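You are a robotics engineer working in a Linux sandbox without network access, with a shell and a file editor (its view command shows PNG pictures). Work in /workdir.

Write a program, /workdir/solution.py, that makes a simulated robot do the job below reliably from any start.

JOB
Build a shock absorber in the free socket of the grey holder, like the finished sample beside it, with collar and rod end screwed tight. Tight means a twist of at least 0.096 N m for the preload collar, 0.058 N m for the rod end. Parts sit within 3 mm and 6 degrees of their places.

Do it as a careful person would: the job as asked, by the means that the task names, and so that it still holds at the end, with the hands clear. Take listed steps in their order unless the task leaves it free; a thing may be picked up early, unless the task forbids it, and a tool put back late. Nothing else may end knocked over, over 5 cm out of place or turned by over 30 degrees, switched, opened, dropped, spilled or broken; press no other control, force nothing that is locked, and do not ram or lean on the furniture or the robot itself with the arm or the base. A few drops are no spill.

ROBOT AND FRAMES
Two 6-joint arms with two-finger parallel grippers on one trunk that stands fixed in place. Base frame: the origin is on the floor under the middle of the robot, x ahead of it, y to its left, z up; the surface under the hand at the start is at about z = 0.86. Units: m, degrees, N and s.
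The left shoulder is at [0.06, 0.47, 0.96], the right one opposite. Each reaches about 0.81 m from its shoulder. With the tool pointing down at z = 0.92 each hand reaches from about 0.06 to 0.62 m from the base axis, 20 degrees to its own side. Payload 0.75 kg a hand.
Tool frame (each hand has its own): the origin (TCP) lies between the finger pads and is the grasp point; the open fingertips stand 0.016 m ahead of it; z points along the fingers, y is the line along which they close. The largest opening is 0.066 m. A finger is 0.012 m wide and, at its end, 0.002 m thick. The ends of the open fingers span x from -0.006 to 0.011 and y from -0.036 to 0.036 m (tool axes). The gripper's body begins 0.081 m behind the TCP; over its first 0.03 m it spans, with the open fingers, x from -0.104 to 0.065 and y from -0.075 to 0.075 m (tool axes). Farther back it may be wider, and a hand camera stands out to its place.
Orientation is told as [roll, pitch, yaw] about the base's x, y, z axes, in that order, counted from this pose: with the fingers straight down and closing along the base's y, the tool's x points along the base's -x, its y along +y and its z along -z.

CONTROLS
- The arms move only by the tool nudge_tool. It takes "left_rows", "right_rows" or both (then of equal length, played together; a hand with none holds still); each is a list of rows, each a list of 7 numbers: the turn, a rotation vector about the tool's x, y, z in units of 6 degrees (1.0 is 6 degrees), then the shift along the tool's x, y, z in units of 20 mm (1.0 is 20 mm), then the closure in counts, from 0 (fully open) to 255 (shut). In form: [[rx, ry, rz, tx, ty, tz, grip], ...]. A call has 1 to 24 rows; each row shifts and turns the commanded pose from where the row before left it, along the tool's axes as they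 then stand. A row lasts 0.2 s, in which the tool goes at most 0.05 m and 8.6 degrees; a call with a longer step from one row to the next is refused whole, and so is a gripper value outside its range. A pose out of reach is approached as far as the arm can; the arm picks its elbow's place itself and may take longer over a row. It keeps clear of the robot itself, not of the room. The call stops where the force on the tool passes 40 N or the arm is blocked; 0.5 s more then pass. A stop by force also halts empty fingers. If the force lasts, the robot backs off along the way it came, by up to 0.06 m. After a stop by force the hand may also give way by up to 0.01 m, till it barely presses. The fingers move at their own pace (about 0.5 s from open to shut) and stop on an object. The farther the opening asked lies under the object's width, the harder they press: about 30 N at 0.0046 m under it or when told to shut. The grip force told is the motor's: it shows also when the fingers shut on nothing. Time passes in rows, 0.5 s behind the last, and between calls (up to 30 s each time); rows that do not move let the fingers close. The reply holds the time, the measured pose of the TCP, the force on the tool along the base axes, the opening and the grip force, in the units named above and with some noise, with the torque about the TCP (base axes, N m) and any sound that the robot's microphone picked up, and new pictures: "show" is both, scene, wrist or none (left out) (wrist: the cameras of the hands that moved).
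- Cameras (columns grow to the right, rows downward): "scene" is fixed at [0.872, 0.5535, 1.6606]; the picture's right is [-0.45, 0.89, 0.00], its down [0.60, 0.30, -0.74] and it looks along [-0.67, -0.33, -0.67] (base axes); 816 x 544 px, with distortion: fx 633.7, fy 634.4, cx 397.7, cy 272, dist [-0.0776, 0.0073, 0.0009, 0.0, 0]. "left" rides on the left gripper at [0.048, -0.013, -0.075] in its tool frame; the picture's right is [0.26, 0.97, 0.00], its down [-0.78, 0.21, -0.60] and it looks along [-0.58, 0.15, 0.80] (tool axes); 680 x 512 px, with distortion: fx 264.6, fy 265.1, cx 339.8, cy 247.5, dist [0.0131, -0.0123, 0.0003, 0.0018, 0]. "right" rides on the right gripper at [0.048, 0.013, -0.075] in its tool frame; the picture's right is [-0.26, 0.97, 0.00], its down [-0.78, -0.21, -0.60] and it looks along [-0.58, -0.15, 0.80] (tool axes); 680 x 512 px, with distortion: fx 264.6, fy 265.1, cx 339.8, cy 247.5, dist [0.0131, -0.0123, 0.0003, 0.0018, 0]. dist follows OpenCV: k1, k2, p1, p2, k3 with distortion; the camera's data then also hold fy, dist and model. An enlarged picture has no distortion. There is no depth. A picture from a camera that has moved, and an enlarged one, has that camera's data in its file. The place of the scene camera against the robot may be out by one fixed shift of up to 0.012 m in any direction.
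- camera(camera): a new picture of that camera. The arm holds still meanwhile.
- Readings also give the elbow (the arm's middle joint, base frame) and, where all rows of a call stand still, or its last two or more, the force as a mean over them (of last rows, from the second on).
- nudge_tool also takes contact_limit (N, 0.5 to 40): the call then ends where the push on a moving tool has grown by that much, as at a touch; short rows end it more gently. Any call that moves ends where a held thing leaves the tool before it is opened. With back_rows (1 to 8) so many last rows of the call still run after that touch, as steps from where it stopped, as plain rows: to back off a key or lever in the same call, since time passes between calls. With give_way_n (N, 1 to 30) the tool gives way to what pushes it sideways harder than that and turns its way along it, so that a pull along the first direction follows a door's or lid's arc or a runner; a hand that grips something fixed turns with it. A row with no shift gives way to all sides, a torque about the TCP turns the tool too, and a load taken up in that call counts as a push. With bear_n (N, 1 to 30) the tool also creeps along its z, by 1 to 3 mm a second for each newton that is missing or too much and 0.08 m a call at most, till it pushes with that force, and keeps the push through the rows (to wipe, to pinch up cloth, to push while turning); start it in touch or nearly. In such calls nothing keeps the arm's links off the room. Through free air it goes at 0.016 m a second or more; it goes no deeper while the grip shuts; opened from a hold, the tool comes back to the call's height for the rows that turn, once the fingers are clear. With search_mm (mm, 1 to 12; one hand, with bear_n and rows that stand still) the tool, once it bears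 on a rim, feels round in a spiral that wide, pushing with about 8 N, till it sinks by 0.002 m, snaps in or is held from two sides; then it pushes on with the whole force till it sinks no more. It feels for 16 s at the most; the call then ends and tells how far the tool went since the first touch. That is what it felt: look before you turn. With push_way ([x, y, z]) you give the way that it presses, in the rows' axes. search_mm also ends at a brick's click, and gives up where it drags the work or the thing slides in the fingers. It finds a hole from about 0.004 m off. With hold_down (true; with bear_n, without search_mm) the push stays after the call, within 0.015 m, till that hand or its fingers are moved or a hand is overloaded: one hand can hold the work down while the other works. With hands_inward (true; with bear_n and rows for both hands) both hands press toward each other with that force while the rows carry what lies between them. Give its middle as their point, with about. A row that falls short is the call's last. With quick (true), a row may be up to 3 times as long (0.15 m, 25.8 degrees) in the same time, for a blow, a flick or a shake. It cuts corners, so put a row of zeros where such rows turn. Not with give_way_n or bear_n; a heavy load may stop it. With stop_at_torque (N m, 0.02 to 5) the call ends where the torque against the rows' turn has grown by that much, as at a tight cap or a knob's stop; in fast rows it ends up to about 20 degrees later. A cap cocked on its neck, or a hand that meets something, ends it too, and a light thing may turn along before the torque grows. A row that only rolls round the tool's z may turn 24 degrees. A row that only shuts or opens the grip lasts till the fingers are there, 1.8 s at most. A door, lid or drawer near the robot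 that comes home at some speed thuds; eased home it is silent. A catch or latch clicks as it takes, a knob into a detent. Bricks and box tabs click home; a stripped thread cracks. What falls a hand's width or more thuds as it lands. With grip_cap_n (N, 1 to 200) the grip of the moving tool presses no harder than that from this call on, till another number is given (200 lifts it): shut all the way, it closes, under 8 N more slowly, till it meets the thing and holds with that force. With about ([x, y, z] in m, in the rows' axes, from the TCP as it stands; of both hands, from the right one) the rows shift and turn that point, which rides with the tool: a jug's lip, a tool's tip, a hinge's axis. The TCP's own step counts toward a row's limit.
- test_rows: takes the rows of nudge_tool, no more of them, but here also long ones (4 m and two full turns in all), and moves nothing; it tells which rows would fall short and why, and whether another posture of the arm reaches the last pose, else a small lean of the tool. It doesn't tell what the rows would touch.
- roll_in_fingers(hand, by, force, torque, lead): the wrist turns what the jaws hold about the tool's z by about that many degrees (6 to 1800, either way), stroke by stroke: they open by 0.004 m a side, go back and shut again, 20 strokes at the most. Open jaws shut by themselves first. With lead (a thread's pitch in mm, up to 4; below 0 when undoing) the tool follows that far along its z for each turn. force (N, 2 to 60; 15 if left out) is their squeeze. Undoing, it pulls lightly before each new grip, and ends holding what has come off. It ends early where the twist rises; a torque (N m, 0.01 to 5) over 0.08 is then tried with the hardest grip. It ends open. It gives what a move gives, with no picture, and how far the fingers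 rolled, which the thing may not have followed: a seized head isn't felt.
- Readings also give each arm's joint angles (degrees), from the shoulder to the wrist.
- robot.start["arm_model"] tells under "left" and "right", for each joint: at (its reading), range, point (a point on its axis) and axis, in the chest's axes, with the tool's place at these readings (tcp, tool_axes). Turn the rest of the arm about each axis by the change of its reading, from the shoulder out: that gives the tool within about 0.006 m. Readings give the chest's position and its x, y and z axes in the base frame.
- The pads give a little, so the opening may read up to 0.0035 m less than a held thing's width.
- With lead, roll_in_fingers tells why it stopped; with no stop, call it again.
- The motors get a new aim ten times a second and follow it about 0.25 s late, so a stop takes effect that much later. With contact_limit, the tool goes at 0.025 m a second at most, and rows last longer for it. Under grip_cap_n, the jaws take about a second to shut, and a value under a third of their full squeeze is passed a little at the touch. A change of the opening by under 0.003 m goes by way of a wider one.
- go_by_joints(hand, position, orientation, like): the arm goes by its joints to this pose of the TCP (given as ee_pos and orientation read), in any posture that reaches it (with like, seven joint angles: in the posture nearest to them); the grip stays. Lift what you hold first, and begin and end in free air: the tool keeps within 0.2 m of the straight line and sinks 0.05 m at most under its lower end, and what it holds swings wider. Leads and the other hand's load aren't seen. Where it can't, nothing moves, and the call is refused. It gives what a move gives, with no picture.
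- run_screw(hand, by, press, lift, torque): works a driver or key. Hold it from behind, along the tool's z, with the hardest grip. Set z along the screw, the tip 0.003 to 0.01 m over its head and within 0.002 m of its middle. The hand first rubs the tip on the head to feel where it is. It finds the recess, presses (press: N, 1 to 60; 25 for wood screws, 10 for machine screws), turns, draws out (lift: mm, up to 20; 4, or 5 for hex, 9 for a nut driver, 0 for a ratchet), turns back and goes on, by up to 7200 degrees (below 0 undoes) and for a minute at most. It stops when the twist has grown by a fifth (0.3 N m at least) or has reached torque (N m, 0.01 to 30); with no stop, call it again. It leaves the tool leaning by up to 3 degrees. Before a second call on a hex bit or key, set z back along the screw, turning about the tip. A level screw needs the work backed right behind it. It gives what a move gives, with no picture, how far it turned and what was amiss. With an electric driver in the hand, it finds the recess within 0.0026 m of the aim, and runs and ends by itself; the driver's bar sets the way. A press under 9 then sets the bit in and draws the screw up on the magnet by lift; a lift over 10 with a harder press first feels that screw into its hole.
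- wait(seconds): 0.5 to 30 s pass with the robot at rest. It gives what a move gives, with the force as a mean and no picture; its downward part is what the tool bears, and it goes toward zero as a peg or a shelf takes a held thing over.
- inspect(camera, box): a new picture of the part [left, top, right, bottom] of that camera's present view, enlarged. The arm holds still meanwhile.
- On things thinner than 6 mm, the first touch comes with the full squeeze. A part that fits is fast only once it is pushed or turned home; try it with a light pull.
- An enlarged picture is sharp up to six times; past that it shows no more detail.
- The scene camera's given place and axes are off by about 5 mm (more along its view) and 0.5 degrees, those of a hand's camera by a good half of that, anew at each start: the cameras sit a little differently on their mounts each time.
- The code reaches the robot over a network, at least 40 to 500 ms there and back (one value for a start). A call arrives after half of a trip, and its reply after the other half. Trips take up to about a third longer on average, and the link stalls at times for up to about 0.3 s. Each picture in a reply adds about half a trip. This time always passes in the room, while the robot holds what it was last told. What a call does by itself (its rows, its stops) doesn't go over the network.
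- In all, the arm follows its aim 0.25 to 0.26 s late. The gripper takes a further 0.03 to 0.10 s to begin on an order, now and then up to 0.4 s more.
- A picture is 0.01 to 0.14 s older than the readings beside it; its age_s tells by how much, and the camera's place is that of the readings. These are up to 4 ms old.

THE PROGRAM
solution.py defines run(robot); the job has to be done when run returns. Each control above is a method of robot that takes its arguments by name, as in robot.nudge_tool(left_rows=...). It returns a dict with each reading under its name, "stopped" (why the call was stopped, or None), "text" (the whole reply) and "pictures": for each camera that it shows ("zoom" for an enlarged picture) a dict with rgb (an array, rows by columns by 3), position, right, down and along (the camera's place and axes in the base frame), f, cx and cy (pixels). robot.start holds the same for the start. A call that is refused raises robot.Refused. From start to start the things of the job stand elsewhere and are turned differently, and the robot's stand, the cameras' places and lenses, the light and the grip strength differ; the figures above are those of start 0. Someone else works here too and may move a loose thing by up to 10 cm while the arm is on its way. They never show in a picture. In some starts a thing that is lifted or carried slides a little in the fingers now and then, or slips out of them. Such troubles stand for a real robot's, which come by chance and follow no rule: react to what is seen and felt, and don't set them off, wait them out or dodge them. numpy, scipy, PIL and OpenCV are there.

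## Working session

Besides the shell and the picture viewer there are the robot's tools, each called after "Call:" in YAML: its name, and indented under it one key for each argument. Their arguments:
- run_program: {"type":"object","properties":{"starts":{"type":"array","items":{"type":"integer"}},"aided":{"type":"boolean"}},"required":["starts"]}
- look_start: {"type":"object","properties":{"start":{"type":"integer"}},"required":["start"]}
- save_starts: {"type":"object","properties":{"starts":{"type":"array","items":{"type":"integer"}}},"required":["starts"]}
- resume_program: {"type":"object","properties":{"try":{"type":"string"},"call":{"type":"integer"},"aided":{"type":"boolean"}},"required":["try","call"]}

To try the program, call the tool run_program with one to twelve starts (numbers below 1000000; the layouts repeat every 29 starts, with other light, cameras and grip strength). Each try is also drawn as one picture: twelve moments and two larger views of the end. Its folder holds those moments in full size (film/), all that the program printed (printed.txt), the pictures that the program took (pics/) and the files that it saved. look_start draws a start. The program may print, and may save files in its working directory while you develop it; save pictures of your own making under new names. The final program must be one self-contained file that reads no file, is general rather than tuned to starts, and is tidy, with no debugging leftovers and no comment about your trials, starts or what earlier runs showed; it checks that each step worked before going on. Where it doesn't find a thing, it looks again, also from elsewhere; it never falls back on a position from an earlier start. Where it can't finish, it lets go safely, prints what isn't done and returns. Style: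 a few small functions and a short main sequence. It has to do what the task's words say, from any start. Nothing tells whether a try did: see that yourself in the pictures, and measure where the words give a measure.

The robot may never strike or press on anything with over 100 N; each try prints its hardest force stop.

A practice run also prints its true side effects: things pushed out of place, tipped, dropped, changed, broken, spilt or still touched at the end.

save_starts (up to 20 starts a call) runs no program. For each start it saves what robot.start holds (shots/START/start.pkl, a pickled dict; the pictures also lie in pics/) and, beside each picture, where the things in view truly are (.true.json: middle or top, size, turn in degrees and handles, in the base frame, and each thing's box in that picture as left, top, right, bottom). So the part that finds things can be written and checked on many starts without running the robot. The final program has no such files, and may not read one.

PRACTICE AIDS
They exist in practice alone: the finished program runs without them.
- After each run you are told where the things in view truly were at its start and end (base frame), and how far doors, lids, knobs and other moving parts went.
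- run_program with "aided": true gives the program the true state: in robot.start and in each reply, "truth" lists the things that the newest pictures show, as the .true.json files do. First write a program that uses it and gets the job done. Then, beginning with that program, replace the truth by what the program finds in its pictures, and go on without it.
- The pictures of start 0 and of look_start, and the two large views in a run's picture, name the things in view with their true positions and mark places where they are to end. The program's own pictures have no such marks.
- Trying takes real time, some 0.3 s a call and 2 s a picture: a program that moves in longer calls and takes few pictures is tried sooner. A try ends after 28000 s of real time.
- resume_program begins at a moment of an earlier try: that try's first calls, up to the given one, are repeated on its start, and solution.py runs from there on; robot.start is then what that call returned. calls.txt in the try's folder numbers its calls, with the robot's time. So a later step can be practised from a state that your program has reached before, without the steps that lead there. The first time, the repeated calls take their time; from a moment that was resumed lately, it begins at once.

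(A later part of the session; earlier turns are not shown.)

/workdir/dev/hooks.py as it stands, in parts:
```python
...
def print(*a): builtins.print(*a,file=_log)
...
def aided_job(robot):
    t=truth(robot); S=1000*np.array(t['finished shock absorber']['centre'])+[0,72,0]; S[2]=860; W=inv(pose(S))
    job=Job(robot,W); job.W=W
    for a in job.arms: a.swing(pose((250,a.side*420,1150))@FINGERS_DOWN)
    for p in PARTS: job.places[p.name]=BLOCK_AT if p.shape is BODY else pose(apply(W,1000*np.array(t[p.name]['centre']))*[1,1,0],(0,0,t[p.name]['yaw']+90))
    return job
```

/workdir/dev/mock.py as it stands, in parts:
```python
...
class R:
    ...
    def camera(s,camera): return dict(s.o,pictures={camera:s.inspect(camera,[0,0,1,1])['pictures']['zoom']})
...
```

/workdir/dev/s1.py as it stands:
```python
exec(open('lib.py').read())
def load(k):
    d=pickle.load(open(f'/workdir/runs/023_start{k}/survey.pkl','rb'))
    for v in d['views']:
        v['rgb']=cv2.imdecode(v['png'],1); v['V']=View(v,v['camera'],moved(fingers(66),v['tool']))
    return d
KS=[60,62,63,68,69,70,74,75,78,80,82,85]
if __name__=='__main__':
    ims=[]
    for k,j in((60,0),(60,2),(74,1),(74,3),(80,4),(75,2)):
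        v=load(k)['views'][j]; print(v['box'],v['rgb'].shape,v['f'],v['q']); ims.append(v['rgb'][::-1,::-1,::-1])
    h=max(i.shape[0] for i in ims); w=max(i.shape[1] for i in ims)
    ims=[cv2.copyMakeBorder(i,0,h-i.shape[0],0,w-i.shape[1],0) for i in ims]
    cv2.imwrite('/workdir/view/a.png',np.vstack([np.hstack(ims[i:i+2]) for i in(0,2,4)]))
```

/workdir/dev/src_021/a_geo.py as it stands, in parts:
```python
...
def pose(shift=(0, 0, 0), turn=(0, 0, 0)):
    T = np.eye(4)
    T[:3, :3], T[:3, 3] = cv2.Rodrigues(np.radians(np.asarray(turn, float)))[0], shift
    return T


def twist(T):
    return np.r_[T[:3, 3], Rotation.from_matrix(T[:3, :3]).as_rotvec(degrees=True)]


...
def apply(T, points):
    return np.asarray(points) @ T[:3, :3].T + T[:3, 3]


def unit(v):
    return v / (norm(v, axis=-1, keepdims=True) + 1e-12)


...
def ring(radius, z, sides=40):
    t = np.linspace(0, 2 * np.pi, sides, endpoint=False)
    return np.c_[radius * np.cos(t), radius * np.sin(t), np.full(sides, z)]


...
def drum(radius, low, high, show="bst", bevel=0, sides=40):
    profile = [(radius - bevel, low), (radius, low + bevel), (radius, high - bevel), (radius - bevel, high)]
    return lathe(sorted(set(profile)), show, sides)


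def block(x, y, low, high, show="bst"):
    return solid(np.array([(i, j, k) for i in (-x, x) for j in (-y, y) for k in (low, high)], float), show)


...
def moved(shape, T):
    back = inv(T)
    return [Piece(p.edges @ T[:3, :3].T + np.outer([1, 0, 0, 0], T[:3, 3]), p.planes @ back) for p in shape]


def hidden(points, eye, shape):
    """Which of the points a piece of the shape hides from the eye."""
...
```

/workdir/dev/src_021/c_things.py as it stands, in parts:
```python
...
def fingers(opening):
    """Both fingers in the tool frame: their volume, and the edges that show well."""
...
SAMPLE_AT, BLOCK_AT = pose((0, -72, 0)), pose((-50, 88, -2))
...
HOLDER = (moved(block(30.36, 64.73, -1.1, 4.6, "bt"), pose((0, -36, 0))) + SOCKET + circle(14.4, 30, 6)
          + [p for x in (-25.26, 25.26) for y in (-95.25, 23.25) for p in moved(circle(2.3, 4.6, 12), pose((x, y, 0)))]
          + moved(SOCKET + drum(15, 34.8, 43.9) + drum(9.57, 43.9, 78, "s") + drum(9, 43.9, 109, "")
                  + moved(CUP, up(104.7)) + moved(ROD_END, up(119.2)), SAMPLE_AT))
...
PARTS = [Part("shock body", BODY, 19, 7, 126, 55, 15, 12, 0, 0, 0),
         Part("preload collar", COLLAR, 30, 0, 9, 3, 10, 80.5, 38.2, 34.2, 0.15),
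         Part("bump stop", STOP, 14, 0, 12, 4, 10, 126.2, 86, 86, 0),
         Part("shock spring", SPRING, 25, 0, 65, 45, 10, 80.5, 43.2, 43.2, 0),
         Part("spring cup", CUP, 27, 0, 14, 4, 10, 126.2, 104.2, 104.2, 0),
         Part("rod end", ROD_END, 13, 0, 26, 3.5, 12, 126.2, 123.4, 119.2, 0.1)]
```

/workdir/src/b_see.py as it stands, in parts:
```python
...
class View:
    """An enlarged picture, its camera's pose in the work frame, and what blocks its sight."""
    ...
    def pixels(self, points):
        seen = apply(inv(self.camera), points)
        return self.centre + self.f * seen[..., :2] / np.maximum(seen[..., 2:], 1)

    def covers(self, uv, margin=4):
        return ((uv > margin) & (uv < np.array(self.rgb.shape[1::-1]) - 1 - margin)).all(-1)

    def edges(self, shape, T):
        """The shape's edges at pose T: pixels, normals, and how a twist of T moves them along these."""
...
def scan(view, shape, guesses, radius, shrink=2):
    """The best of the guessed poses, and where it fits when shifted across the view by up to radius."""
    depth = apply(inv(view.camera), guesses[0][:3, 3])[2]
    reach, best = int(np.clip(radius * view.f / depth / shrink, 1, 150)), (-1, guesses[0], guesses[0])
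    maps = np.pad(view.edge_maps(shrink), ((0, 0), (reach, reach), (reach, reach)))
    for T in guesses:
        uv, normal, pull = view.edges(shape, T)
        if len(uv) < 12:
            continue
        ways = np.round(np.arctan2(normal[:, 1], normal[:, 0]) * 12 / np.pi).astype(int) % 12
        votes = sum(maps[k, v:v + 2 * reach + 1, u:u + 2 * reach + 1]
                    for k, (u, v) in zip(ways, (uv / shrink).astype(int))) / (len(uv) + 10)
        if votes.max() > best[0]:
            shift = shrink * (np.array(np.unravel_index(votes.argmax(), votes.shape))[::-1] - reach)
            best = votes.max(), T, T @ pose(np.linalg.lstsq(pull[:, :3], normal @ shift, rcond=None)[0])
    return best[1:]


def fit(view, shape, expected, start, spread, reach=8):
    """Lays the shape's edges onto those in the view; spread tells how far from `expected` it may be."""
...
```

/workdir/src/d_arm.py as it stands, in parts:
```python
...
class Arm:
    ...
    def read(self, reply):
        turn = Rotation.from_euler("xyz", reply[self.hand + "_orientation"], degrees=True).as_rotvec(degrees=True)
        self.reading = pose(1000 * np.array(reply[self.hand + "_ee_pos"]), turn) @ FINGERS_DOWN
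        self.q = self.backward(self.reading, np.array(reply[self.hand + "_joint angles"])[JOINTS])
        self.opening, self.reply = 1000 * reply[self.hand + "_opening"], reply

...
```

View /workdir/view/a.png

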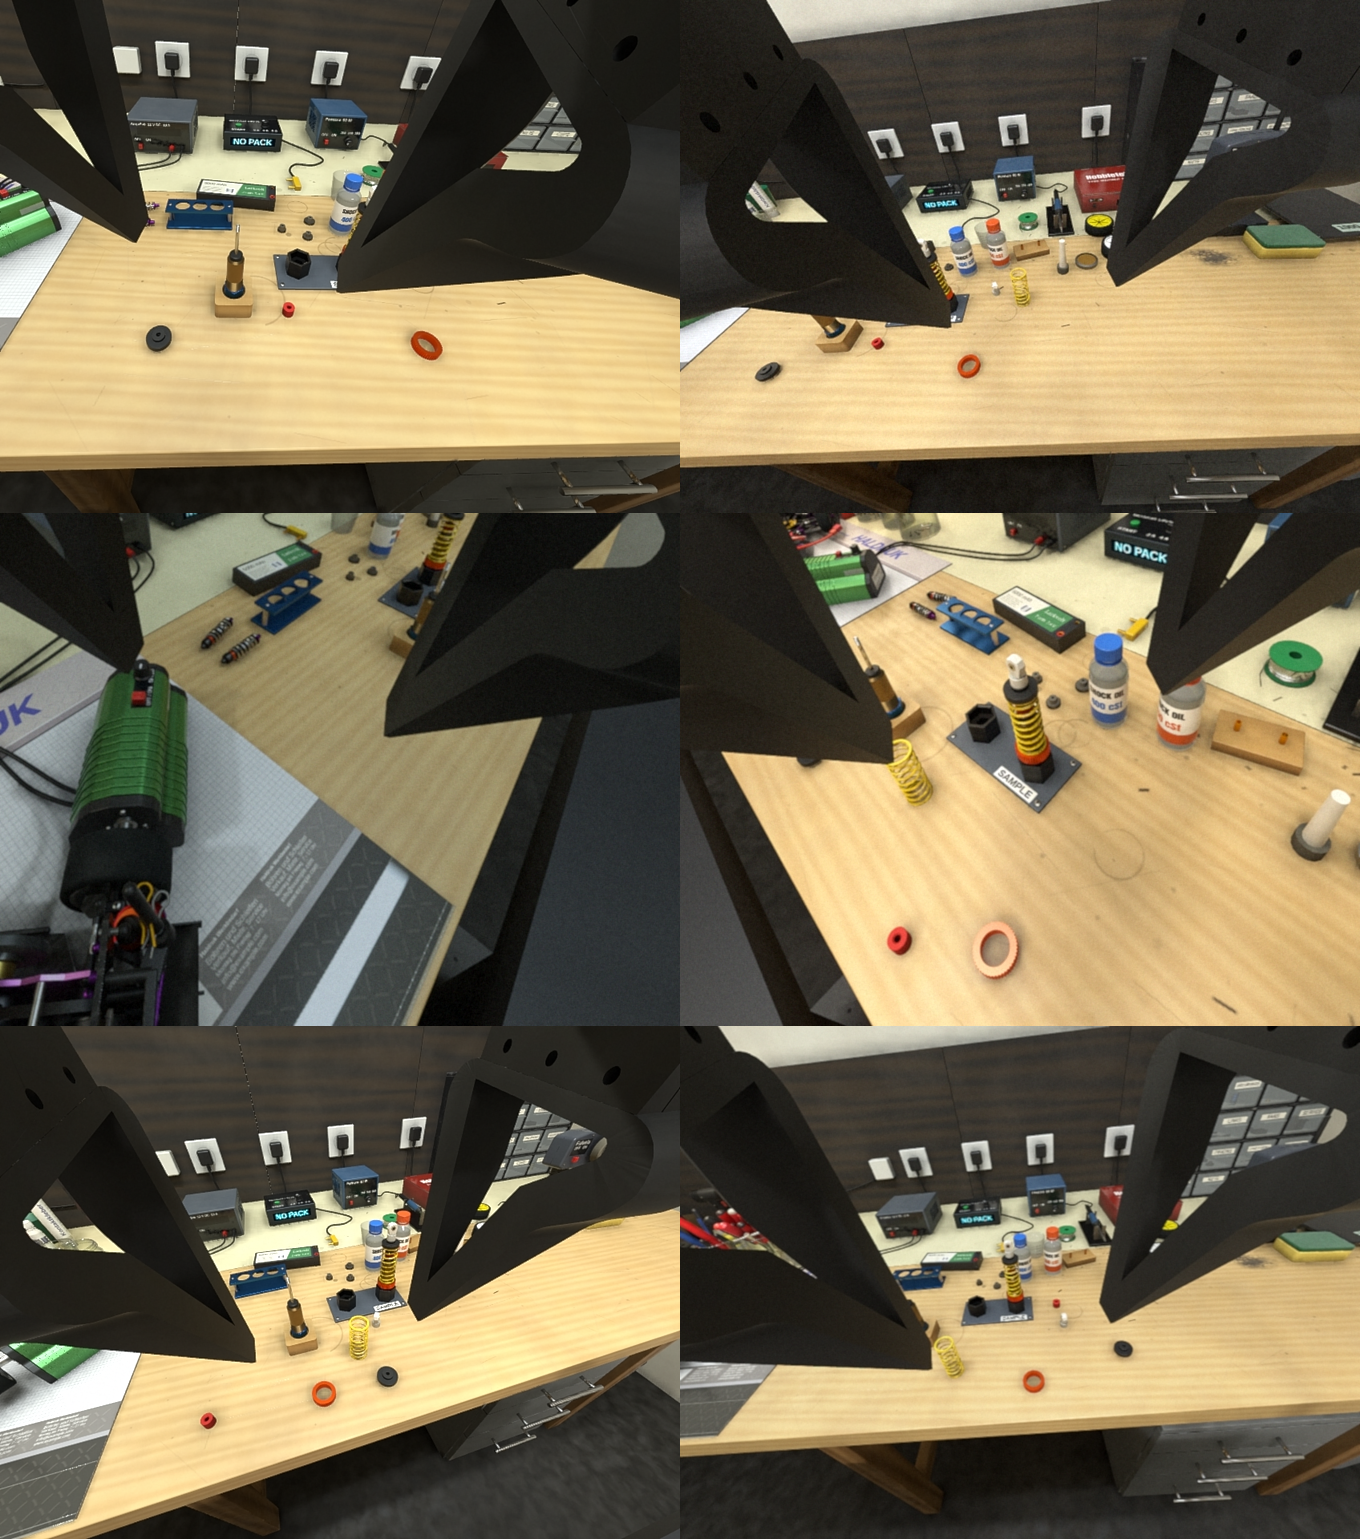

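```bash
cd /workdir/dev && cat > s2.py <<'E'
exec(open('s1.py').read().split("if __name__")[0])
res={}
for k in KS:
    d=load(k); t=d['truth']; S=1000*np.array(t['finished shock absorber']['centre'])+[0,72,0]; S[2]=0
    for j,v in enumerate(d['views']):
        V=v['V']; t0=time.time()
        g=[pose((x,y,0)) for x in range(330,631,60) for y in range(-300,301,60)]
        e,T=scan(V,HOLDER,g,45,1.5)
        f=fit(V,HOLDER,T,T,[30]*3+[5]*3,5)
        e2,T2=scan(V,HOLDER,[pose(S)@pose(turn=(0,0,a)) for a in(-6,0,6)],60,1.5); f2=fit(V,HOLDER,pose(S),T2,[30]*3+[5]*3,5)
        vis=len(V.edges(HOLDER,pose(S))[0])
        print(k,j,'vis',vis,'blind',(T[:3,3]-S).round(),'%.2f'%f.score,'true',twist(inv(pose(S))@f2.pose).round(1),'%.2f'%f2.score,'%.1fs'%(time.time()-t0))
        res[k,j]=(f2.pose,f2.score,vis)
pickle.dump(res,open('s2.pkl','wb'))
E
python3 s2.py
```

```text
60 0 vis 428 blind [-15.   9.  16.] 0.71 true [ 0.3  3.2 -1.  -0.1  0.8  0.8] 0.78 0.9s
60 1 vis 1044 blind [-1.  7.  3.] 0.74 true [ 1.   2.8 -1.9 -0.3  0.7  0.8] 0.74 0.9s
60 2 vis 445 blind [4.3e+01 2.7e+08 6.0e+00] 0.00 true [16.2 -1.1 -1.5 -2.  -1.7 -0.4] 0.67 0.8s
60 3 vis 1065 blind [-10. -27.  -2.] 0.78 true [  1.3  -9.8 -21.3  -2.9  -0.8   0.5] 0.78 1.0s
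60 4 vis 841 blind [-27. 170.  19.] 0.43 true [10.7 -3.   0.4 -1.6 -1.8  1. ] 0.71 0.8s
62 0 vis 279 blind [ 25.   6. -13.] 0.61 true [16.6  8.3 -2.7 -0.2  0.9  1.9] 0.60 0.8s
62 1 vis 1031 blind [ 18.  -1. -22.] 0.66 true [  9.7  11.9 -13.6   2.5   1.1   1.9] 0.66 0.9s
62 2 vis 776 blind [11.  5. -8.] 0.67 true [ 8.1  3.5 -2.8  0.2  0.4 -1.5] 0.68 0.9s
62 3 vis 1025 blind [  2. -12.   7.] 0.82 true [11.9 -0.1 -1.6 -0.1 -0.3 -1.6] 0.82 1.0s
62 4 vis 911 blind [186. 118. -11.] 0.46 true [ 3.9  1.6 -1.6  0.7 -0.3 -1.2] 0.67 0.9s
63 0 vis 534 blind [-33.  -7.  -0.] 0.75 true [-26.5 -15.4 -13.3  -1.3   3.5  -2. ] 0.75 0.9s
63 1 vis 1083 blind [-12. -30.  21.] 0.71 true [-12.6 -27.   23.6  -3.7   0.9  -1.4] 0.71 0.9s
63 2 vis 970 blind [      91. 13799235.        5.] 0.00 true [-22.9   1.6 -14.   -0.4   2.7   2.7] 0.68 0.8s
63 3 vis 1034 blind [-40. -45.  68.] 0.40 true [-24.   13.6   6.5   1.4   1.6   3. ] 0.78 1.0s
63 4 vis 970 blind [ 188. -278.   65.] 0.46 true [-16.6   2.   -9.4   0.2   3.1   2.8] 0.69 0.9s
68 0 vis 128 blind [ 3.70e+01 -1.04e+09  2.00e+00] 0.00 true [ 19.8  18.5 -11.4   0.7  -1.4   0.1] 0.85 0.8s
68 1 vis 761 blind [ -1.  18. -24.] 0.69 true [ -0.9  17.4 -24.3   2.9   2.1   1. ] 0.69 0.9s
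68 2 vis 1043 blind [       35. -41249924.        -0.] 0.00 true [-3.3  1.5 -2.1  3.7  1.6 -4.3] 0.80 0.8s
68 3 vis 1019 blind [23. 13. -5.] 0.81 true [18.5  4.4 11.4  3.1  0.7 -5. ] 0.82 1.0s
68 4 vis 1056 blind [-22.   1.   6.] 0.79 true [-7.9 -0.1 -4.8  3.3  1.1 -4.5] 0.78 0.9s
69 0 vis 109 blind [193. -53.  48.] 0.46 true [11.5 -6.2 -6.4 -2.6  4.   5.3] 0.66 0.9s
69 1 vis 953 blind [ 31. -30.  -3.] 0.71 true [18.5 -5.2 12.6 -0.6 -1.2  1.9] 0.71 0.9s
69 2 vis 1057 blind [ 34. 315.  15.] 0.55 true [-19.4  25.9   2.4   0.9   0.4   5.3] 0.73 0.9s
69 3 vis 1049 blind [-62. 261. -25.] 0.45 true [-13.6  18.6  11.    1.1  -2.1   4.4] 0.84 1.0s
69 4 vis 1042 blind [-13.  25.   6.] 0.76 true [-9.9 25.2 -0.4  1.7  0.6  5.1] 0.76 0.9s
70 0 vis 473 blind [ 16. -25. -14.] 0.71 true [  0.5 -20.3   6.4  -1.7  -0.5  -1.2] 0.71 0.9s
70 1 vis 1079 blind [ 12. -14.  -5.] 0.63 true [ 8.3 -4.2  4.7 -0.  -2.  -0.2] 0.72 1.0s
70 2 vis 583 blind [ 16.  23. -16.] 0.68 true [ 0.5  6.8  3.9  0.   0.5 -0.1] 0.69 0.9s
70 3 vis 976 blind [ -1. -14.   5.] 0.75 true [ 5.7 -1.3 -4.9 -0.9 -0.5 -0.5] 0.75 1.0s
70 4 vis 1027 blind [ 3.  6. -1.] 0.70 true [ 1.3  6.8  2.3  0.6 -1.  -0. ] 0.70 0.9s
74 0 vis 472 blind [ 63. -50. -39.] 0.64 true [21.4 -0.2 15.7  1.5 -2.5  5.3] 0.65 0.8s
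74 1 vis 292 blind [ 46. -28. -25.] 0.65 true [27.8 25.8  9.6  3.4  0.1 -5.9] 0.46 0.8s
74 2 vis 1048 blind [24.  8. -2.] 0.65 true [16.6  4.4  5.1 -1.7 -2.5  2.6] 0.65 0.9s
74 3 vis 1006 blind [-50. 297. -35.] 0.49 true [  4.   -8.5 -12.1  -3.1  -1.9   2.6] 0.73 0.9s
74 4 vis 641 blind [ 28.   0. -11.] 0.67 true [16.   4.6  7.  -0.7 -2.8  2.4] 0.64 0.8s
75 0 vis 0 blind [-36. 116. -33.] 0.36 true [0. 0. 0. 0. 0. 0.] 0.00 0.7s
75 1 vis 691 blind [-39.  27. -24.] 0.59 true [-30.7   8.9 -35.2   3.3   2.   -2.4] 0.56 0.9s
75 2 vis 1047 blind [14. 13. 20.] 0.69 true [21.9 10.8 17.  -1.3 -3.2  1.7] 0.70 1.0s
75 3 vis 1054 blind [ 10.  -5. -10.] 0.72 true [ 10.6 -12.  -12.5  -3.8  -2.1   1.3] 0.72 1.3s
75 4 vis 1065 blind [15. 11. 16.] 0.65 true [21.   9.  14.  -0.8 -3.3  1. ] 0.64 1.1s
78 0 vis 76 blind [166. -86.  52.] 0.55 true [ 25.8   7.4 -17.    2.3  -1.4   0. ] 0.40 0.9s
78 1 vis 948 blind [ 124. -315.    8.] 0.43 true [-14.1  -0.1 -13.    3.4   0.1  -5.6] 0.54 0.9s
78 2 vis 1016 blind [ 172. -252.   46.] 0.61 true [-5.6  9.3 -2.2  0.5  0.2  1.6] 0.75 1.0s
78 3 vis 1053 blind [ 4. 19. -9.] 0.79 true [-1.8  6.6  1.2  0.3 -0.3  0.9] 0.79 1.1s
78 4 vis 1041 blind [ 141. -223.   55.] 0.54 true [-2.1  8.9 -3.2  0.9  0.3  1.3] 0.76 0.9s
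80 0 vis 0 blind [120.  24.  62.] 0.39 true [0. 0. 0. 0. 0. 0.] 0.00 0.8s
80 1 vis 691 blind [  4.  29. -17.] 0.71 true [  9.1  16.4 -24.3   3.1   0.8   0.7] 0.71 0.9s
80 2 vis 1055 blind [-9.00e+00 -4.46e+08  3.00e+00] 0.00 true [ -6.9   0.1 -10.7  -0.1   1.8   0.7] 0.74 0.9s
80 3 vis 1053 blind [-6.  8. -1.] 0.76 true [-7.1  9.3 -0.6  1.1  0.9  1.4] 0.76 1.0s
80 4 vis 1061 blind [-12.   5.   2.] 0.78 true [-4.   0.8 -8.2  0.2  2.2  0.4] 0.78 1.0s
82 0 vis 327 blind [-12.  -0.  11.] 0.62 true [ 0.9 -7.7 -1.6 -0.6  2.  -2.2] 0.63 0.9s
82 1 vis 879 blind [  4. -25. -23.] 0.68 true [-5.2 -2.8 -5.5  2.1 -0.3 -2.1] 0.68 1.0s
82 2 vis 900 blind [ 120. -262.   71.] 0.40 true [-0.   4.8  3.2  1.1  0.1  0.7] 0.66 1.0s
82 3 vis 1033 blind [-2. -6.  7.] 0.79 true [ 5.   3.3  1.3  0.3  0.2 -0.5] 0.80 1.1s
82 4 vis 985 blind [-4.  2.  5.] 0.71 true [ 3.   3.5  0.7  1.3  1.1 -0.7] 0.70 1.0s
85 0 vis 262 blind [ 3.7e+01 -4.1e+08  2.0e+00] 0.00 true [ 2.2 -3.2 -5.4  2.5  0.9 -3.8] 0.68 0.9s
85 1 vis 1038 blind [ 138. -331.   -6.] 0.38 true [-14.9   1.2 -14.3   3.1  -0.2  -3.9] 0.66 1.0s
85 2 vis 806 blind [4.40e+01 1.67e+09 5.00e+00] 0.00 true [ 20.8 -23.5  -4.2  -2.3  -0.9  -1.4] 0.74 0.9s
85 3 vis 1025 blind [-12. -38.  -5.] 0.84 true [ -0.1 -21.3 -26.8  -3.    1.7  -0.8] 0.85 1.1s
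85 4 vis 876 blind [ 22. -19.  -6.] 0.76 true [ 15.8 -21.9   0.6  -2.3  -0.7  -1.5] 0.76 1.1s
```

```bash
cd /workdir/dev && sed -i 's/np.linalg.lstsq(pull\[:, :3\], normal @ shift, rcond=None)/np.linalg.lstsq(pull[:, :3], normal @ shift, rcond=0.01)/' ../src/b_see.py && cat > s3.py <<'E'
exec(open('s1.py').read().split("if __name__")[0])
res=pickle.load(open('s2.pkl','rb'))
def views():
    for k in KS:
        d=load(k); t=d['truth']; S=1000*np.array(t['finished shock absorber']['centre'])+[0,72,0]; S[2]=0
        for j,v in enumerate(d['views']):
            P,score,vis=res[k,j]
            if vis<400 or score<.6: continue
            V=View(v,inv(P)@v['camera'],moved(fingers(66),inv(P)@v['tool'])); V.raw=v['rgb']
            yield k,j,V,{p.name:(1000*np.array(t[p.name]['centre'])-S)*[1,1,0] for p in PARTS},S
if __name__=='__main__':
    tiles={p.name:[] for p in PARTS}
    for k,j,V,places,S in views():
        for p in PARTS:
            c=places[p.name]+[0,0,p.height/2]; uv=V.pixels(c)
            if not V.covers(uv,10) or hidden(c[None],V.camera[:3,3],V.screens)[0] or (k+j)%2: continue
            r=max(p.height,40)*.6*V.f/apply(inv(V.camera),c)[2]; kk=40/r
            M=np.array([[kk,0,40-kk*uv[0]],[0,kk,40-kk*uv[1]]]); tiles[p.name].append(cv2.warpAffine(V.raw,M,(80,80),flags=cv2.INTER_CUBIC)[::-1,::-1,::-1])
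    cv2.imwrite('/workdir/view/a.png',np.vstack([np.hstack((t+[np.zeros((80,80,3),np.uint8)]*18)[:18]) for t in tiles.values()]))
E
python3 s3.py
```

```text
(no output)
```

View /workdir/view/a.png

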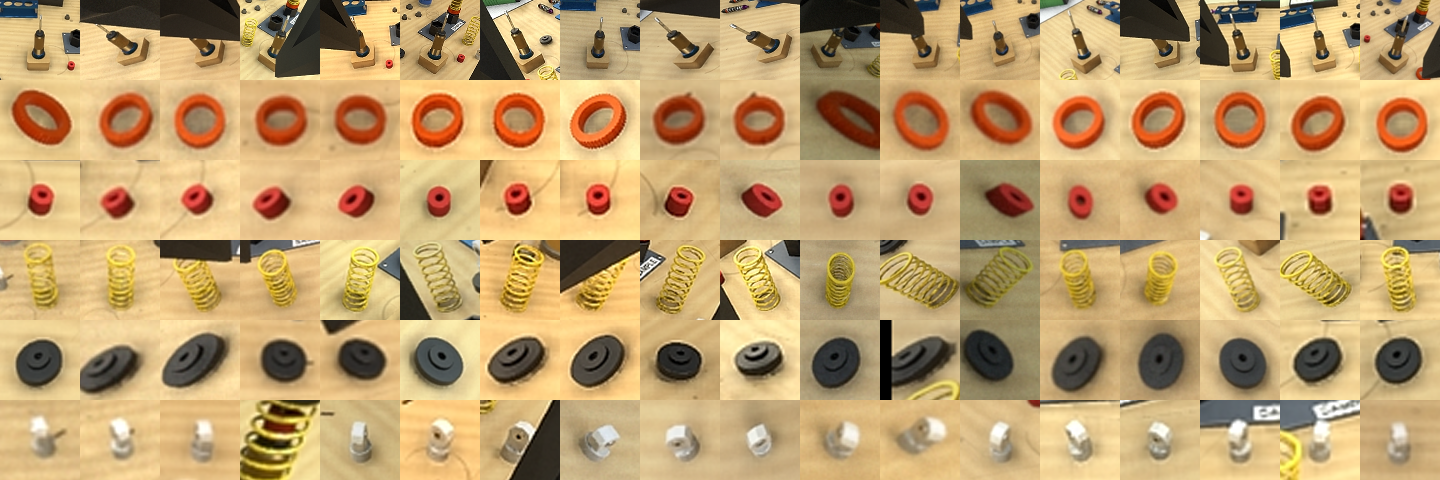

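```bash
cd /workdir/dev && cat > s4.py <<'E'
exec(open('s3.py').read().split("if __name__")[0].replace('''.split("if __name__")[0])''','''.split("if __"+"name__")[0])''') if 0 else '')
E
cat > s4.py <<'E'
import s3
from s3 import *
M=np.array([[1/3,1/3,1/3],[1,-1,0],[0,1,-1]])
def shades(V):
    L=np.log(V.rgb+12)@M.T
    g=np.stack([*np.meshgrid(np.arange(-200,60,6.),np.arange(-300,250,6.)),np.zeros((92,44))],-1).reshape(-1,3)
    uv=V.pixels(g); ok=V.covers(uv)&~hidden(g,V.camera[:3,3],V.screens); u,v=uv[ok].astype(int).T
    return L-np.median(L[v,u],0), np.median(L[v,u],0)
pts={'shock body':np.array([(0,0,z) for z in range(54,76,4)]),'preload collar':ring(12.6,9,12),'bump stop':ring(4,6,8),'shock spring':np.concatenate([ring(8,z,8) for z in(15,30,45)]),'spring cup':ring(9,10,12),'rod end':np.concatenate([ring(2,z,4) for z in(6,12,18,22)]),'sample':np.concatenate([ring(8,z,8) for z in(55,75,95)])}
acc={n:[] for n in pts}; B=[]
for k,j,V,places,S in views():
    D,b=shades(V); B.append(b); places['sample']=np.array([0,-72,0])
    for n,c in places.items():
        P=pts[n]+c; uv=V.pixels(P)
        if V.covers(uv).all() and not hidden(P,V.camera[:3,3],V.screens).any():
            u,v=uv.round().astype(int).T; acc[n].append(np.median(D[v,u],0))
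print('bench',np.percentile(B,[0,10,50,90,100],axis=0).T.round(2).tolist())
for n,a in acc.items(): print(n,len(a),np.percentile(a,[5,25,50,75,95],axis=0).T.round(2).tolist())
E
python3 s4.py
```

```text
bench [[4.91, 5.18, 5.28, 5.35, 5.42], [0.08, 0.1, 0.13, 0.16, 0.19], [0.26, 0.28, 0.31, 0.36, 0.41]]
shock body 35 [[-1.11, -1.05, -1.01, -0.99, -0.96], [0.09, 0.13, 0.17, 0.2, 0.21], [0.1, 0.26, 0.37, 0.42, 0.45]]
preload collar 36 [[-1.08, -0.82, -0.73, -0.56, -0.39], [0.25, 0.56, 0.66, 0.7, 0.78], [0.11, 0.37, 0.46, 0.61, 0.75]]
bump stop 40 [[-1.26, -1.07, -0.91, -0.72, -0.64], [0.8, 0.91, 0.95, 1.01, 1.04], [-0.21, -0.2, -0.15, -0.1, 0.0]]
shock spring 39 [[-0.46, -0.36, -0.3, -0.24, -0.17], [0.01, 0.02, 0.02, 0.03, 0.04], [0.2, 0.31, 0.43, 0.5, 0.69]]
spring cup 36 [[-1.22, -1.14, -1.0, -0.87, -0.73], [-0.17, -0.15, -0.13, -0.11, -0.08], [-0.33, -0.29, -0.27, -0.25, -0.2]]
rod end 39 [[-0.41, -0.2, -0.08, 0.1, 0.15], [-0.11, -0.09, -0.07, -0.05, -0.0], [-0.24, -0.22, -0.18, -0.15, 0.32]]
sample 41 [[-0.98, -0.89, -0.78, -0.74, -0.69], [0.05, 0.06, 0.07, 0.09, 0.11], [0.44, 0.55, 0.6, 0.64, 0.7]]
```

```bash
cd /workdir/dev && cat > s5.py <<'E'
import s3,sys
from s3 import *
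TINT=np.array([[.1,.1,.1],[1,-1,0],[0,1,-1]])
COL={'shock body':((-1,.17,.37),19,(52,76)),'preload collar':((-.73,.66,.46),30,(3,9)),'bump stop':((-.9,.95,-.15),14,(3,10)),'shock spring':((-.3,.02,.45),25,(8,58)),'spring cup':((-1,-.13,-.27),27,(6,12)),'rod end':((-.08,-.08,-.2),13,(5,23)),'sample':((-.78,.07,.6),25,(50,100))}
def likely(V,colour,width,span,area,screens,wb=.3,tol=.35,sur=1.0):
    grid=np.stack([*np.meshgrid(np.arange(area[0],area[1],2.5),np.arange(area[2],area[3],2.5))],-1); grid=np.dstack([grid,0*grid[...,0]])
    tint=np.log(V.rgb+12)@np.array([[wb/3]*3,[1,-1,0],[0,1,-1]]).T
    g=grid[::6,::6].reshape(-1,3); uv=V.pixels(g); u,v=uv[V.covers(uv)&~hidden(g,V.camera[:3,3],V.screens)].astype(int).T
    c=np.array(colour)*[wb,1,1]; d=(tint-np.median(tint[v,u],0))/norm(c); share=d@unit(c)
    like=(np.clip(share,0,1)*np.exp(-.5*((norm(d,axis=2)**2-share**2)/(tol*np.maximum(share,.5))**2+np.maximum(share-1.5,0)**2))).astype(np.float32)
    lay=np.mean([cv2.remap(like,V.pixels(grid+[0,0,z]).astype(np.float32),None,cv2.INTER_LINEAR) for z in np.linspace(*span,5)],0)
    votes=cv2.GaussianBlur(lay,(0,0),.3*width/2.5)-sur*cv2.GaussianBlur(lay,(0,0),.9*width/2.5)
    peaks=(votes==cv2.dilate(votes,np.ones((11,11))))&(votes>.02)
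    order=np.argsort(-votes[peaks]); P=grid[peaks][order]; s=votes[peaks][order]
    keep=~hidden(P+[0,0,np.mean(span)],V.camera[:3,3],V.screens+screens)
    return P[keep],s[keep]
if __name__=='__main__':
  VS=list(views())
  for wb,tol,sur in((.3,.35,1),(.3,.5,1),(.2,.35,1),(.3,.35,1.5)):
    out={n:[] for n in COL}
    for k,j,V,places,S in VS:
        places['sample']=np.array([0,-72,0]); hs=moved(drum(19,0,150),SAMPLE_AT)+drum(19,0,32)+HOLDER[:1]
        for n,c in places.items():
            col,w,span=COL[n]; mid=(c+[0,0,np.mean(span)])[None]
            if not V.covers(V.pixels(mid),10)[0] or hidden(mid,V.camera[:3,3],V.screens+(hs if n!='sample' else [])).any(): continue
            P,s=likely(V,col,w,span,(200-S[0],75 if n!='sample' else 640-S[0],-500-S[1],380-S[1]),hs if n!='sample' else [],wb,tol,sur)
            e=norm(P-c,axis=1); hit=np.flatnonzero(e<18)
            out[n].append((hit[0],e[hit[0]],s[hit[0]],np.delete(s,hit[0]).max(initial=0),k,j) if len(hit) else (99,0,0,s.max(initial=0),k,j))
    print(wb,tol,sur)
    for n,a in out.items():
        a=np.array(a); print('  ',n,len(a),'ranks',[(int(r[0]),int(r[4]),int(r[5])) for r in a if r[0]>0],'err',np.percentile(a[:,1],[50,95]).round(),'vote',np.percentile(a[:,2],[5,50]).round(2),'rival',np.percentile(a[:,3],[50,95]).round(2))
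E
python3 s5.py
```

```text
0.3 0.35 1
   shock body 39 ranks [(99, 74, 0), (3, 75, 2)] err [11. 16.] vote [0.29 0.47] rival [0.23 0.29]
   preload collar 38 ranks [(3, 74, 3)] err [3. 7.] vote [0.26 0.31] rival [0.1  0.12]
   bump stop 41 ranks [] err [2. 6.] vote [0.45 0.54] rival [0.04 0.09]
   shock spring 43 ranks [] err [ 8. 13.] vote [0.26 0.39] rival [0.06 0.11]
   spring cup 40 ranks [(5, 62, 1), (5, 69, 2), (2, 69, 3), (1, 69, 4)] err [2. 5.] vote [0.29 0.5 ] rival [0.38 0.44]
   rod end 37 ranks [(1, 60, 2), (18, 60, 3), (5, 62, 1), (2, 62, 3), (1, 63, 3), (5, 68, 1), (2, 68, 3), (9, 69, 1), (1, 69, 2), (1, 70, 0), (6, 74, 4), (3, 75, 3), (3, 75, 4), (3, 78, 3), (25, 80, 1), (1, 80, 2), (12, 80, 3), (2, 80, 4), (5, 82, 1), (3, 82, 3), (3, 85, 2)] err [3. 8.] vote [0.13 0.3 ] rival [0.32 0.35]
   sample 44 ranks [(99, 63, 0), (1, 68, 3), (1, 85, 4)] err [10. 13.] vote [0.28 0.38] rival [0.26 0.36]
0.3 0.5 1
   shock body 39 ranks [(99, 74, 0), (4, 75, 2)] err [11. 16.] vote [0.31 0.48] rival [0.28 0.35]
   preload collar 38 ranks [(4, 74, 3)] err [3. 8.] vote [0.27 0.33] rival [0.13 0.16]
   bump stop 41 ranks [] err [2. 6.] vote [0.47 0.55] rival [0.06 0.13]
   shock spring 43 ranks [] err [ 8. 13.] vote [0.26 0.4 ] rival [0.12 0.15]
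   spring cup 40 ranks [(4, 62, 1), (9, 69, 2), (2, 69, 3), (1, 69, 4), (3, 75, 4), (1, 78, 3)] err [2. 5.] vote [0.29 0.52] rival [0.41 0.45]
   rod end 37 ranks [(1, 60, 2), (24, 60, 3), (4, 62, 1), (2, 62, 3), (1, 63, 3), (3, 68, 1), (8, 69, 1), (1, 69, 2), (4, 74, 4), (2, 75, 4), (5, 78, 3), (23, 80, 1), (2, 80, 2), (15, 80, 3), (3, 80, 4), (5, 82, 1), (1, 82, 3), (3, 85, 2)] err [3. 8.] vote [0.16 0.36] rival [0.34 0.38]
   sample 44 ranks [(99, 63, 0), (1, 85, 4)] err [12. 15.] vote [0.3 0.4] rival [0.28 0.39]
0.2 0.35 1
   shock body 39 ranks [(99, 74, 0), (3, 75, 2)] err [11. 16.] vote [0.28 0.47] rival [0.24 0.34]
   preload collar 38 ranks [(3, 74, 3)] err [3. 7.] vote [0.26 0.32] rival [0.11 0.12]
   bump stop 41 ranks [] err [2. 6.] vote [0.46 0.54] rival [0.04 0.09]
   shock spring 43 ranks [] err [ 8. 12.] vote [0.26 0.4 ] rival [0.08 0.12]
   spring cup 40 ranks [(4, 62, 1), (6, 69, 2), (2, 69, 3), (1, 69, 4)] err [2. 5.] vote [0.29 0.49] rival [0.39 0.44]
   rod end 37 ranks [(1, 60, 2), (24, 60, 3), (4, 62, 1), (1, 62, 3), (1, 63, 3), (3, 68, 1), (1, 68, 3), (8, 69, 1), (1, 69, 2), (4, 74, 4), (2, 75, 4), (4, 78, 3), (20, 80, 1), (2, 80, 2), (14, 80, 3), (3, 80, 4), (5, 82, 1), (1, 82, 3), (1, 85, 2)] err [3. 8.] vote [0.16 0.36] rival [0.34 0.39]
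   sample 44 ranks [(1, 60, 2), (1, 63, 0), (1, 68, 3), (1, 69, 4), (1, 85, 4)] err [10. 13.] vote [0.29 0.39] rival [0.29 0.39]
0.3 0.35 1.5
   shock body 39 ranks [] err [11. 16.] vote [0.29 0.34] rival [0.13 0.18]
   preload collar 38 ranks [(3, 74, 3)] err [4. 7.] vote [0.21 0.26] rival [0.07 0.08]
   bump stop 41 ranks [] err [2. 6.] vote [0.35 0.44] rival [0.   0.05]
   shock spring 43 ranks [] err [ 9. 13.] vote [0.12 0.23] rival [0.03 0.05]
   spring cup 40 ranks [(5, 62, 1), (8, 69, 2), (1, 69, 3), (1, 75, 4)] err [2. 5.] vote [0.2  0.43] rival [0.23 0.28]
   rod end 37 ranks [(99, 60, 3), (2, 69, 1), (1, 69, 2), (1, 70, 2), (1, 74, 4), (1, 78, 3), (21, 80, 1), (1, 80, 2), (10, 80, 3), (10, 80, 4), (1, 82, 1), (1, 85, 2)] err [3. 8.] vote [0.05 0.22] rival [0.18 0.25]
   sample 44 ranks [(99, 63, 0), (1, 68, 3), (1, 69, 4), (1, 70, 1), (1, 85, 2), (1, 85, 4)] err [11. 13.] vote [0.17 0.25] rival [0.17 0.27]
```

```bash
cd /workdir/dev && cat > s6.py <<'E'
import s3,sys
from s3 import *
from s5 import COL
def likely(V,colour,width,span,area,screens,wb=.3,tol=.35,sur=1.0,pw=1):
    grid=np.stack([*np.meshgrid(np.arange(area[0],area[1],2.5),np.arange(area[2],area[3],2.5))],-1); grid=np.dstack([grid,0*grid[...,0]])
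    tint=np.log(V.rgb+12)@np.array([[wb/3]*3,[1,-1,0],[0,1,-1]]).T
    g=grid[::6,::6].reshape(-1,3); uv=V.pixels(g); u,v=uv[V.covers(uv)&~hidden(g,V.camera[:3,3],V.screens)].astype(int).T
    tint-=np.median(tint[v,u],0)
    c=np.array(colour)*[wb,1,1]; d=tint/norm(c); share=d@unit(c)
    like=(np.clip(share,0,1)*np.exp(-.5*((norm(d,axis=2)**2-share**2)/(tol*np.maximum(share,.5))**2+np.maximum(share-1.5,0)**2))).astype(np.float32)
    bare=np.exp(-(norm(tint,axis=2)/.15)**2).astype(np.float32)
    lay=np.mean([cv2.remap(np.dstack([like,bare]),V.pixels(grid+[0,0,z]).astype(np.float32),None,cv2.INTER_LINEAR) for z in np.linspace(*span,5)],0)
    near,far=cv2.GaussianBlur(lay,(0,0),.3*width/2.5),cv2.GaussianBlur(lay,(0,0),(.5*width+12)/2.5)
    votes=(near[...,0]-sur*far[...,0])*far[...,1]**pw
    peaks=(votes==cv2.dilate(votes,np.ones((11,11))))&(votes>.02)
    order=np.argsort(-votes[peaks]); P=grid[peaks][order]; s=votes[peaks][order]
    keep=~hidden(P+[0,0,np.mean(span)],V.camera[:3,3],V.screens+screens)
    return P[keep],s[keep]
if __name__=='__main__':
  VS=list(views())
  for wb,tol,sur,pw in((.3,.35,1,1),(.3,.35,1.3,.7),(.3,.45,1.3,1)):
    out={n:[] for n in COL}
    for k,j,V,places,S in VS:
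        places['sample']=np.array([0,-72,0]); hs=moved(drum(19,0,150),SAMPLE_AT)+drum(19,0,32)+moved(block(34,68,0,18),pose((0,-36,0)))
        for n,c in places.items():
            col,w,span=COL[n]; mid=(c+[0,0,np.mean(span)])[None]
            if not V.covers(V.pixels(mid),10)[0] or hidden(mid,V.camera[:3,3],V.screens+(hs if n!='sample' else [])).any(): continue
            P,s=likely(V,col,w,span,(200-S[0],75 if n!='sample' else 640-S[0],-500-S[1],380-S[1]),hs if n!='sample' else [],wb,tol,sur,pw)
            e=norm(P-c,axis=1); hit=np.flatnonzero(e<20)
            out[n].append((hit[0],e[hit[0]],s[hit[0]],np.delete(s,hit[0]).max(initial=0),k,j) if len(hit) else (99,0,0,s.max(initial=0),k,j))
    print(wb,tol,sur,pw)
    for n,a in out.items():
        a=np.array(a); print('  ',n,len(a),'ranks',[(int(r[0]),int(r[4]),int(r[5])) for r in a if r[0]>0],'err',np.percentile(a[:,1],[50,95]).round(),'vote',np.percentile(a[:,2],[5,50]).round(2),'rival',np.percentile(a[:,3],[50,95]).round(2))
E
python3 s6.py
```

```text
0.3 0.35 1 1
   shock body 39 ranks [(1, 63, 1), (99, 74, 0), (1, 75, 2), (99, 80, 1)] err [11. 18.] vote [0.08 0.27] rival [0.15 0.18]
   preload collar 38 ranks [(2, 74, 3)] err [4. 8.] vote [0.17 0.24] rival [0.05 0.07]
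   bump stop 41 ranks [] err [2. 5.] vote [0.29 0.5 ] rival [0.03 0.05]
   shock spring 43 ranks [(99, 68, 4)] err [10. 17.] vote [0.09 0.24] rival [0.03 0.09]
   spring cup 40 ranks [(1, 62, 1), (8, 69, 2), (2, 70, 2)] err [2. 6.] vote [0.12 0.39] rival [0.12 0.2 ]
   rod end 37 ranks [(99, 60, 3), (3, 69, 1), (7, 80, 1), (3, 80, 3)] err [3. 8.] vote [0.08 0.3 ] rival [0.17 0.26]
   sample 44 ranks [(1, 60, 2), (1, 60, 3), (1, 60, 4), (1, 62, 2), (1, 62, 4), (99, 63, 0), (1, 68, 2), (1, 68, 3), (1, 69, 2), (1, 69, 4), (1, 70, 1), (1, 74, 2), (1, 74, 3), (1, 75, 4), (1, 78, 4), (1, 80, 2), (1, 80, 3), (1, 80, 4), (1, 82, 2), (1, 82, 4), (1, 85, 2), (1, 85, 4)] err [10. 13.] vote [0.11 0.16] rival [0.17 0.24]
0.3 0.35 1.3 0.7
   shock body 39 ranks [(99, 74, 0), (1, 75, 2), (99, 80, 1)] err [11. 16.] vote [0.09 0.29] rival [0.15 0.19]
   preload collar 38 ranks [(2, 74, 3)] err [4. 9.] vote [0.19 0.23] rival [0.05 0.06]
   bump stop 41 ranks [] err [2. 6.] vote [0.34 0.51] rival [0.03 0.05]
   shock spring 43 ranks [] err [10. 15.] vote [0.12 0.23] rival [0.03 0.06]
   spring cup 40 ranks [(3, 62, 1), (10, 69, 2)] err [2. 5.] vote [0.13 0.39] rival [0.13 0.2 ]
   rod end 37 ranks [(99, 60, 3), (3, 69, 1), (1, 78, 3), (99, 80, 1), (4, 80, 3)] err [3. 8.] vote [0.06 0.29] rival [0.17 0.26]
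   sample 44 ranks [(1, 60, 2), (1, 60, 3), (1, 60, 4), (1, 62, 4), (1, 63, 0), (1, 68, 2), (1, 68, 3), (1, 69, 2), (1, 69, 4), (1, 70, 1), (1, 74, 2), (1, 74, 3), (1, 75, 4), (1, 80, 3), (1, 80, 4), (1, 82, 2), (1, 82, 4), (1, 85, 2), (1, 85, 4)] err [10. 13.] vote [0.14 0.17] rival [0.16 0.24]
0.3 0.45 1.3 1
   shock body 39 ranks [(2, 63, 1), (99, 74, 0), (2, 75, 2), (99, 80, 1)] err [11. 16.] vote [0.08 0.24] rival [0.14 0.17]
   preload collar 38 ranks [(3, 74, 3)] err [4. 8.] vote [0.16 0.22] rival [0.06 0.07]
   bump stop 41 ranks [] err [2. 6.] vote [0.28 0.48] rival [0.04 0.07]
   shock spring 43 ranks [(1, 63, 3), (99, 68, 4), (1, 78, 3)] err [11. 17.] vote [0.07 0.2 ] rival [0.04 0.08]
   spring cup 40 ranks [(4, 62, 1), (11, 69, 2), (3, 69, 4), (1, 70, 2)] err [2. 6.] vote [0.09 0.37] rival [0.12 0.2 ]
   rod end 37 ranks [(99, 60, 3), (2, 69, 1), (8, 80, 1), (4, 80, 3), (1, 80, 4)] err [3. 7.] vote [0.07 0.31] rival [0.17 0.26]
   sample 44 ranks [(1, 60, 2), (1, 60, 3), (1, 60, 4), (1, 62, 2), (1, 62, 4), (99, 63, 0), (1, 68, 2), (1, 68, 3), (1, 69, 2), (1, 69, 4), (1, 70, 1), (1, 74, 2), (1, 74, 3), (1, 75, 2), (1, 75, 4), (1, 78, 4), (1, 80, 2), (1, 80, 3), (1, 80, 4), (1, 82, 2), (1, 82, 4), (1, 85, 2), (1, 85, 4)] err [11. 13.] vote [0.1  0.14] rival [0.15 0.24]
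```

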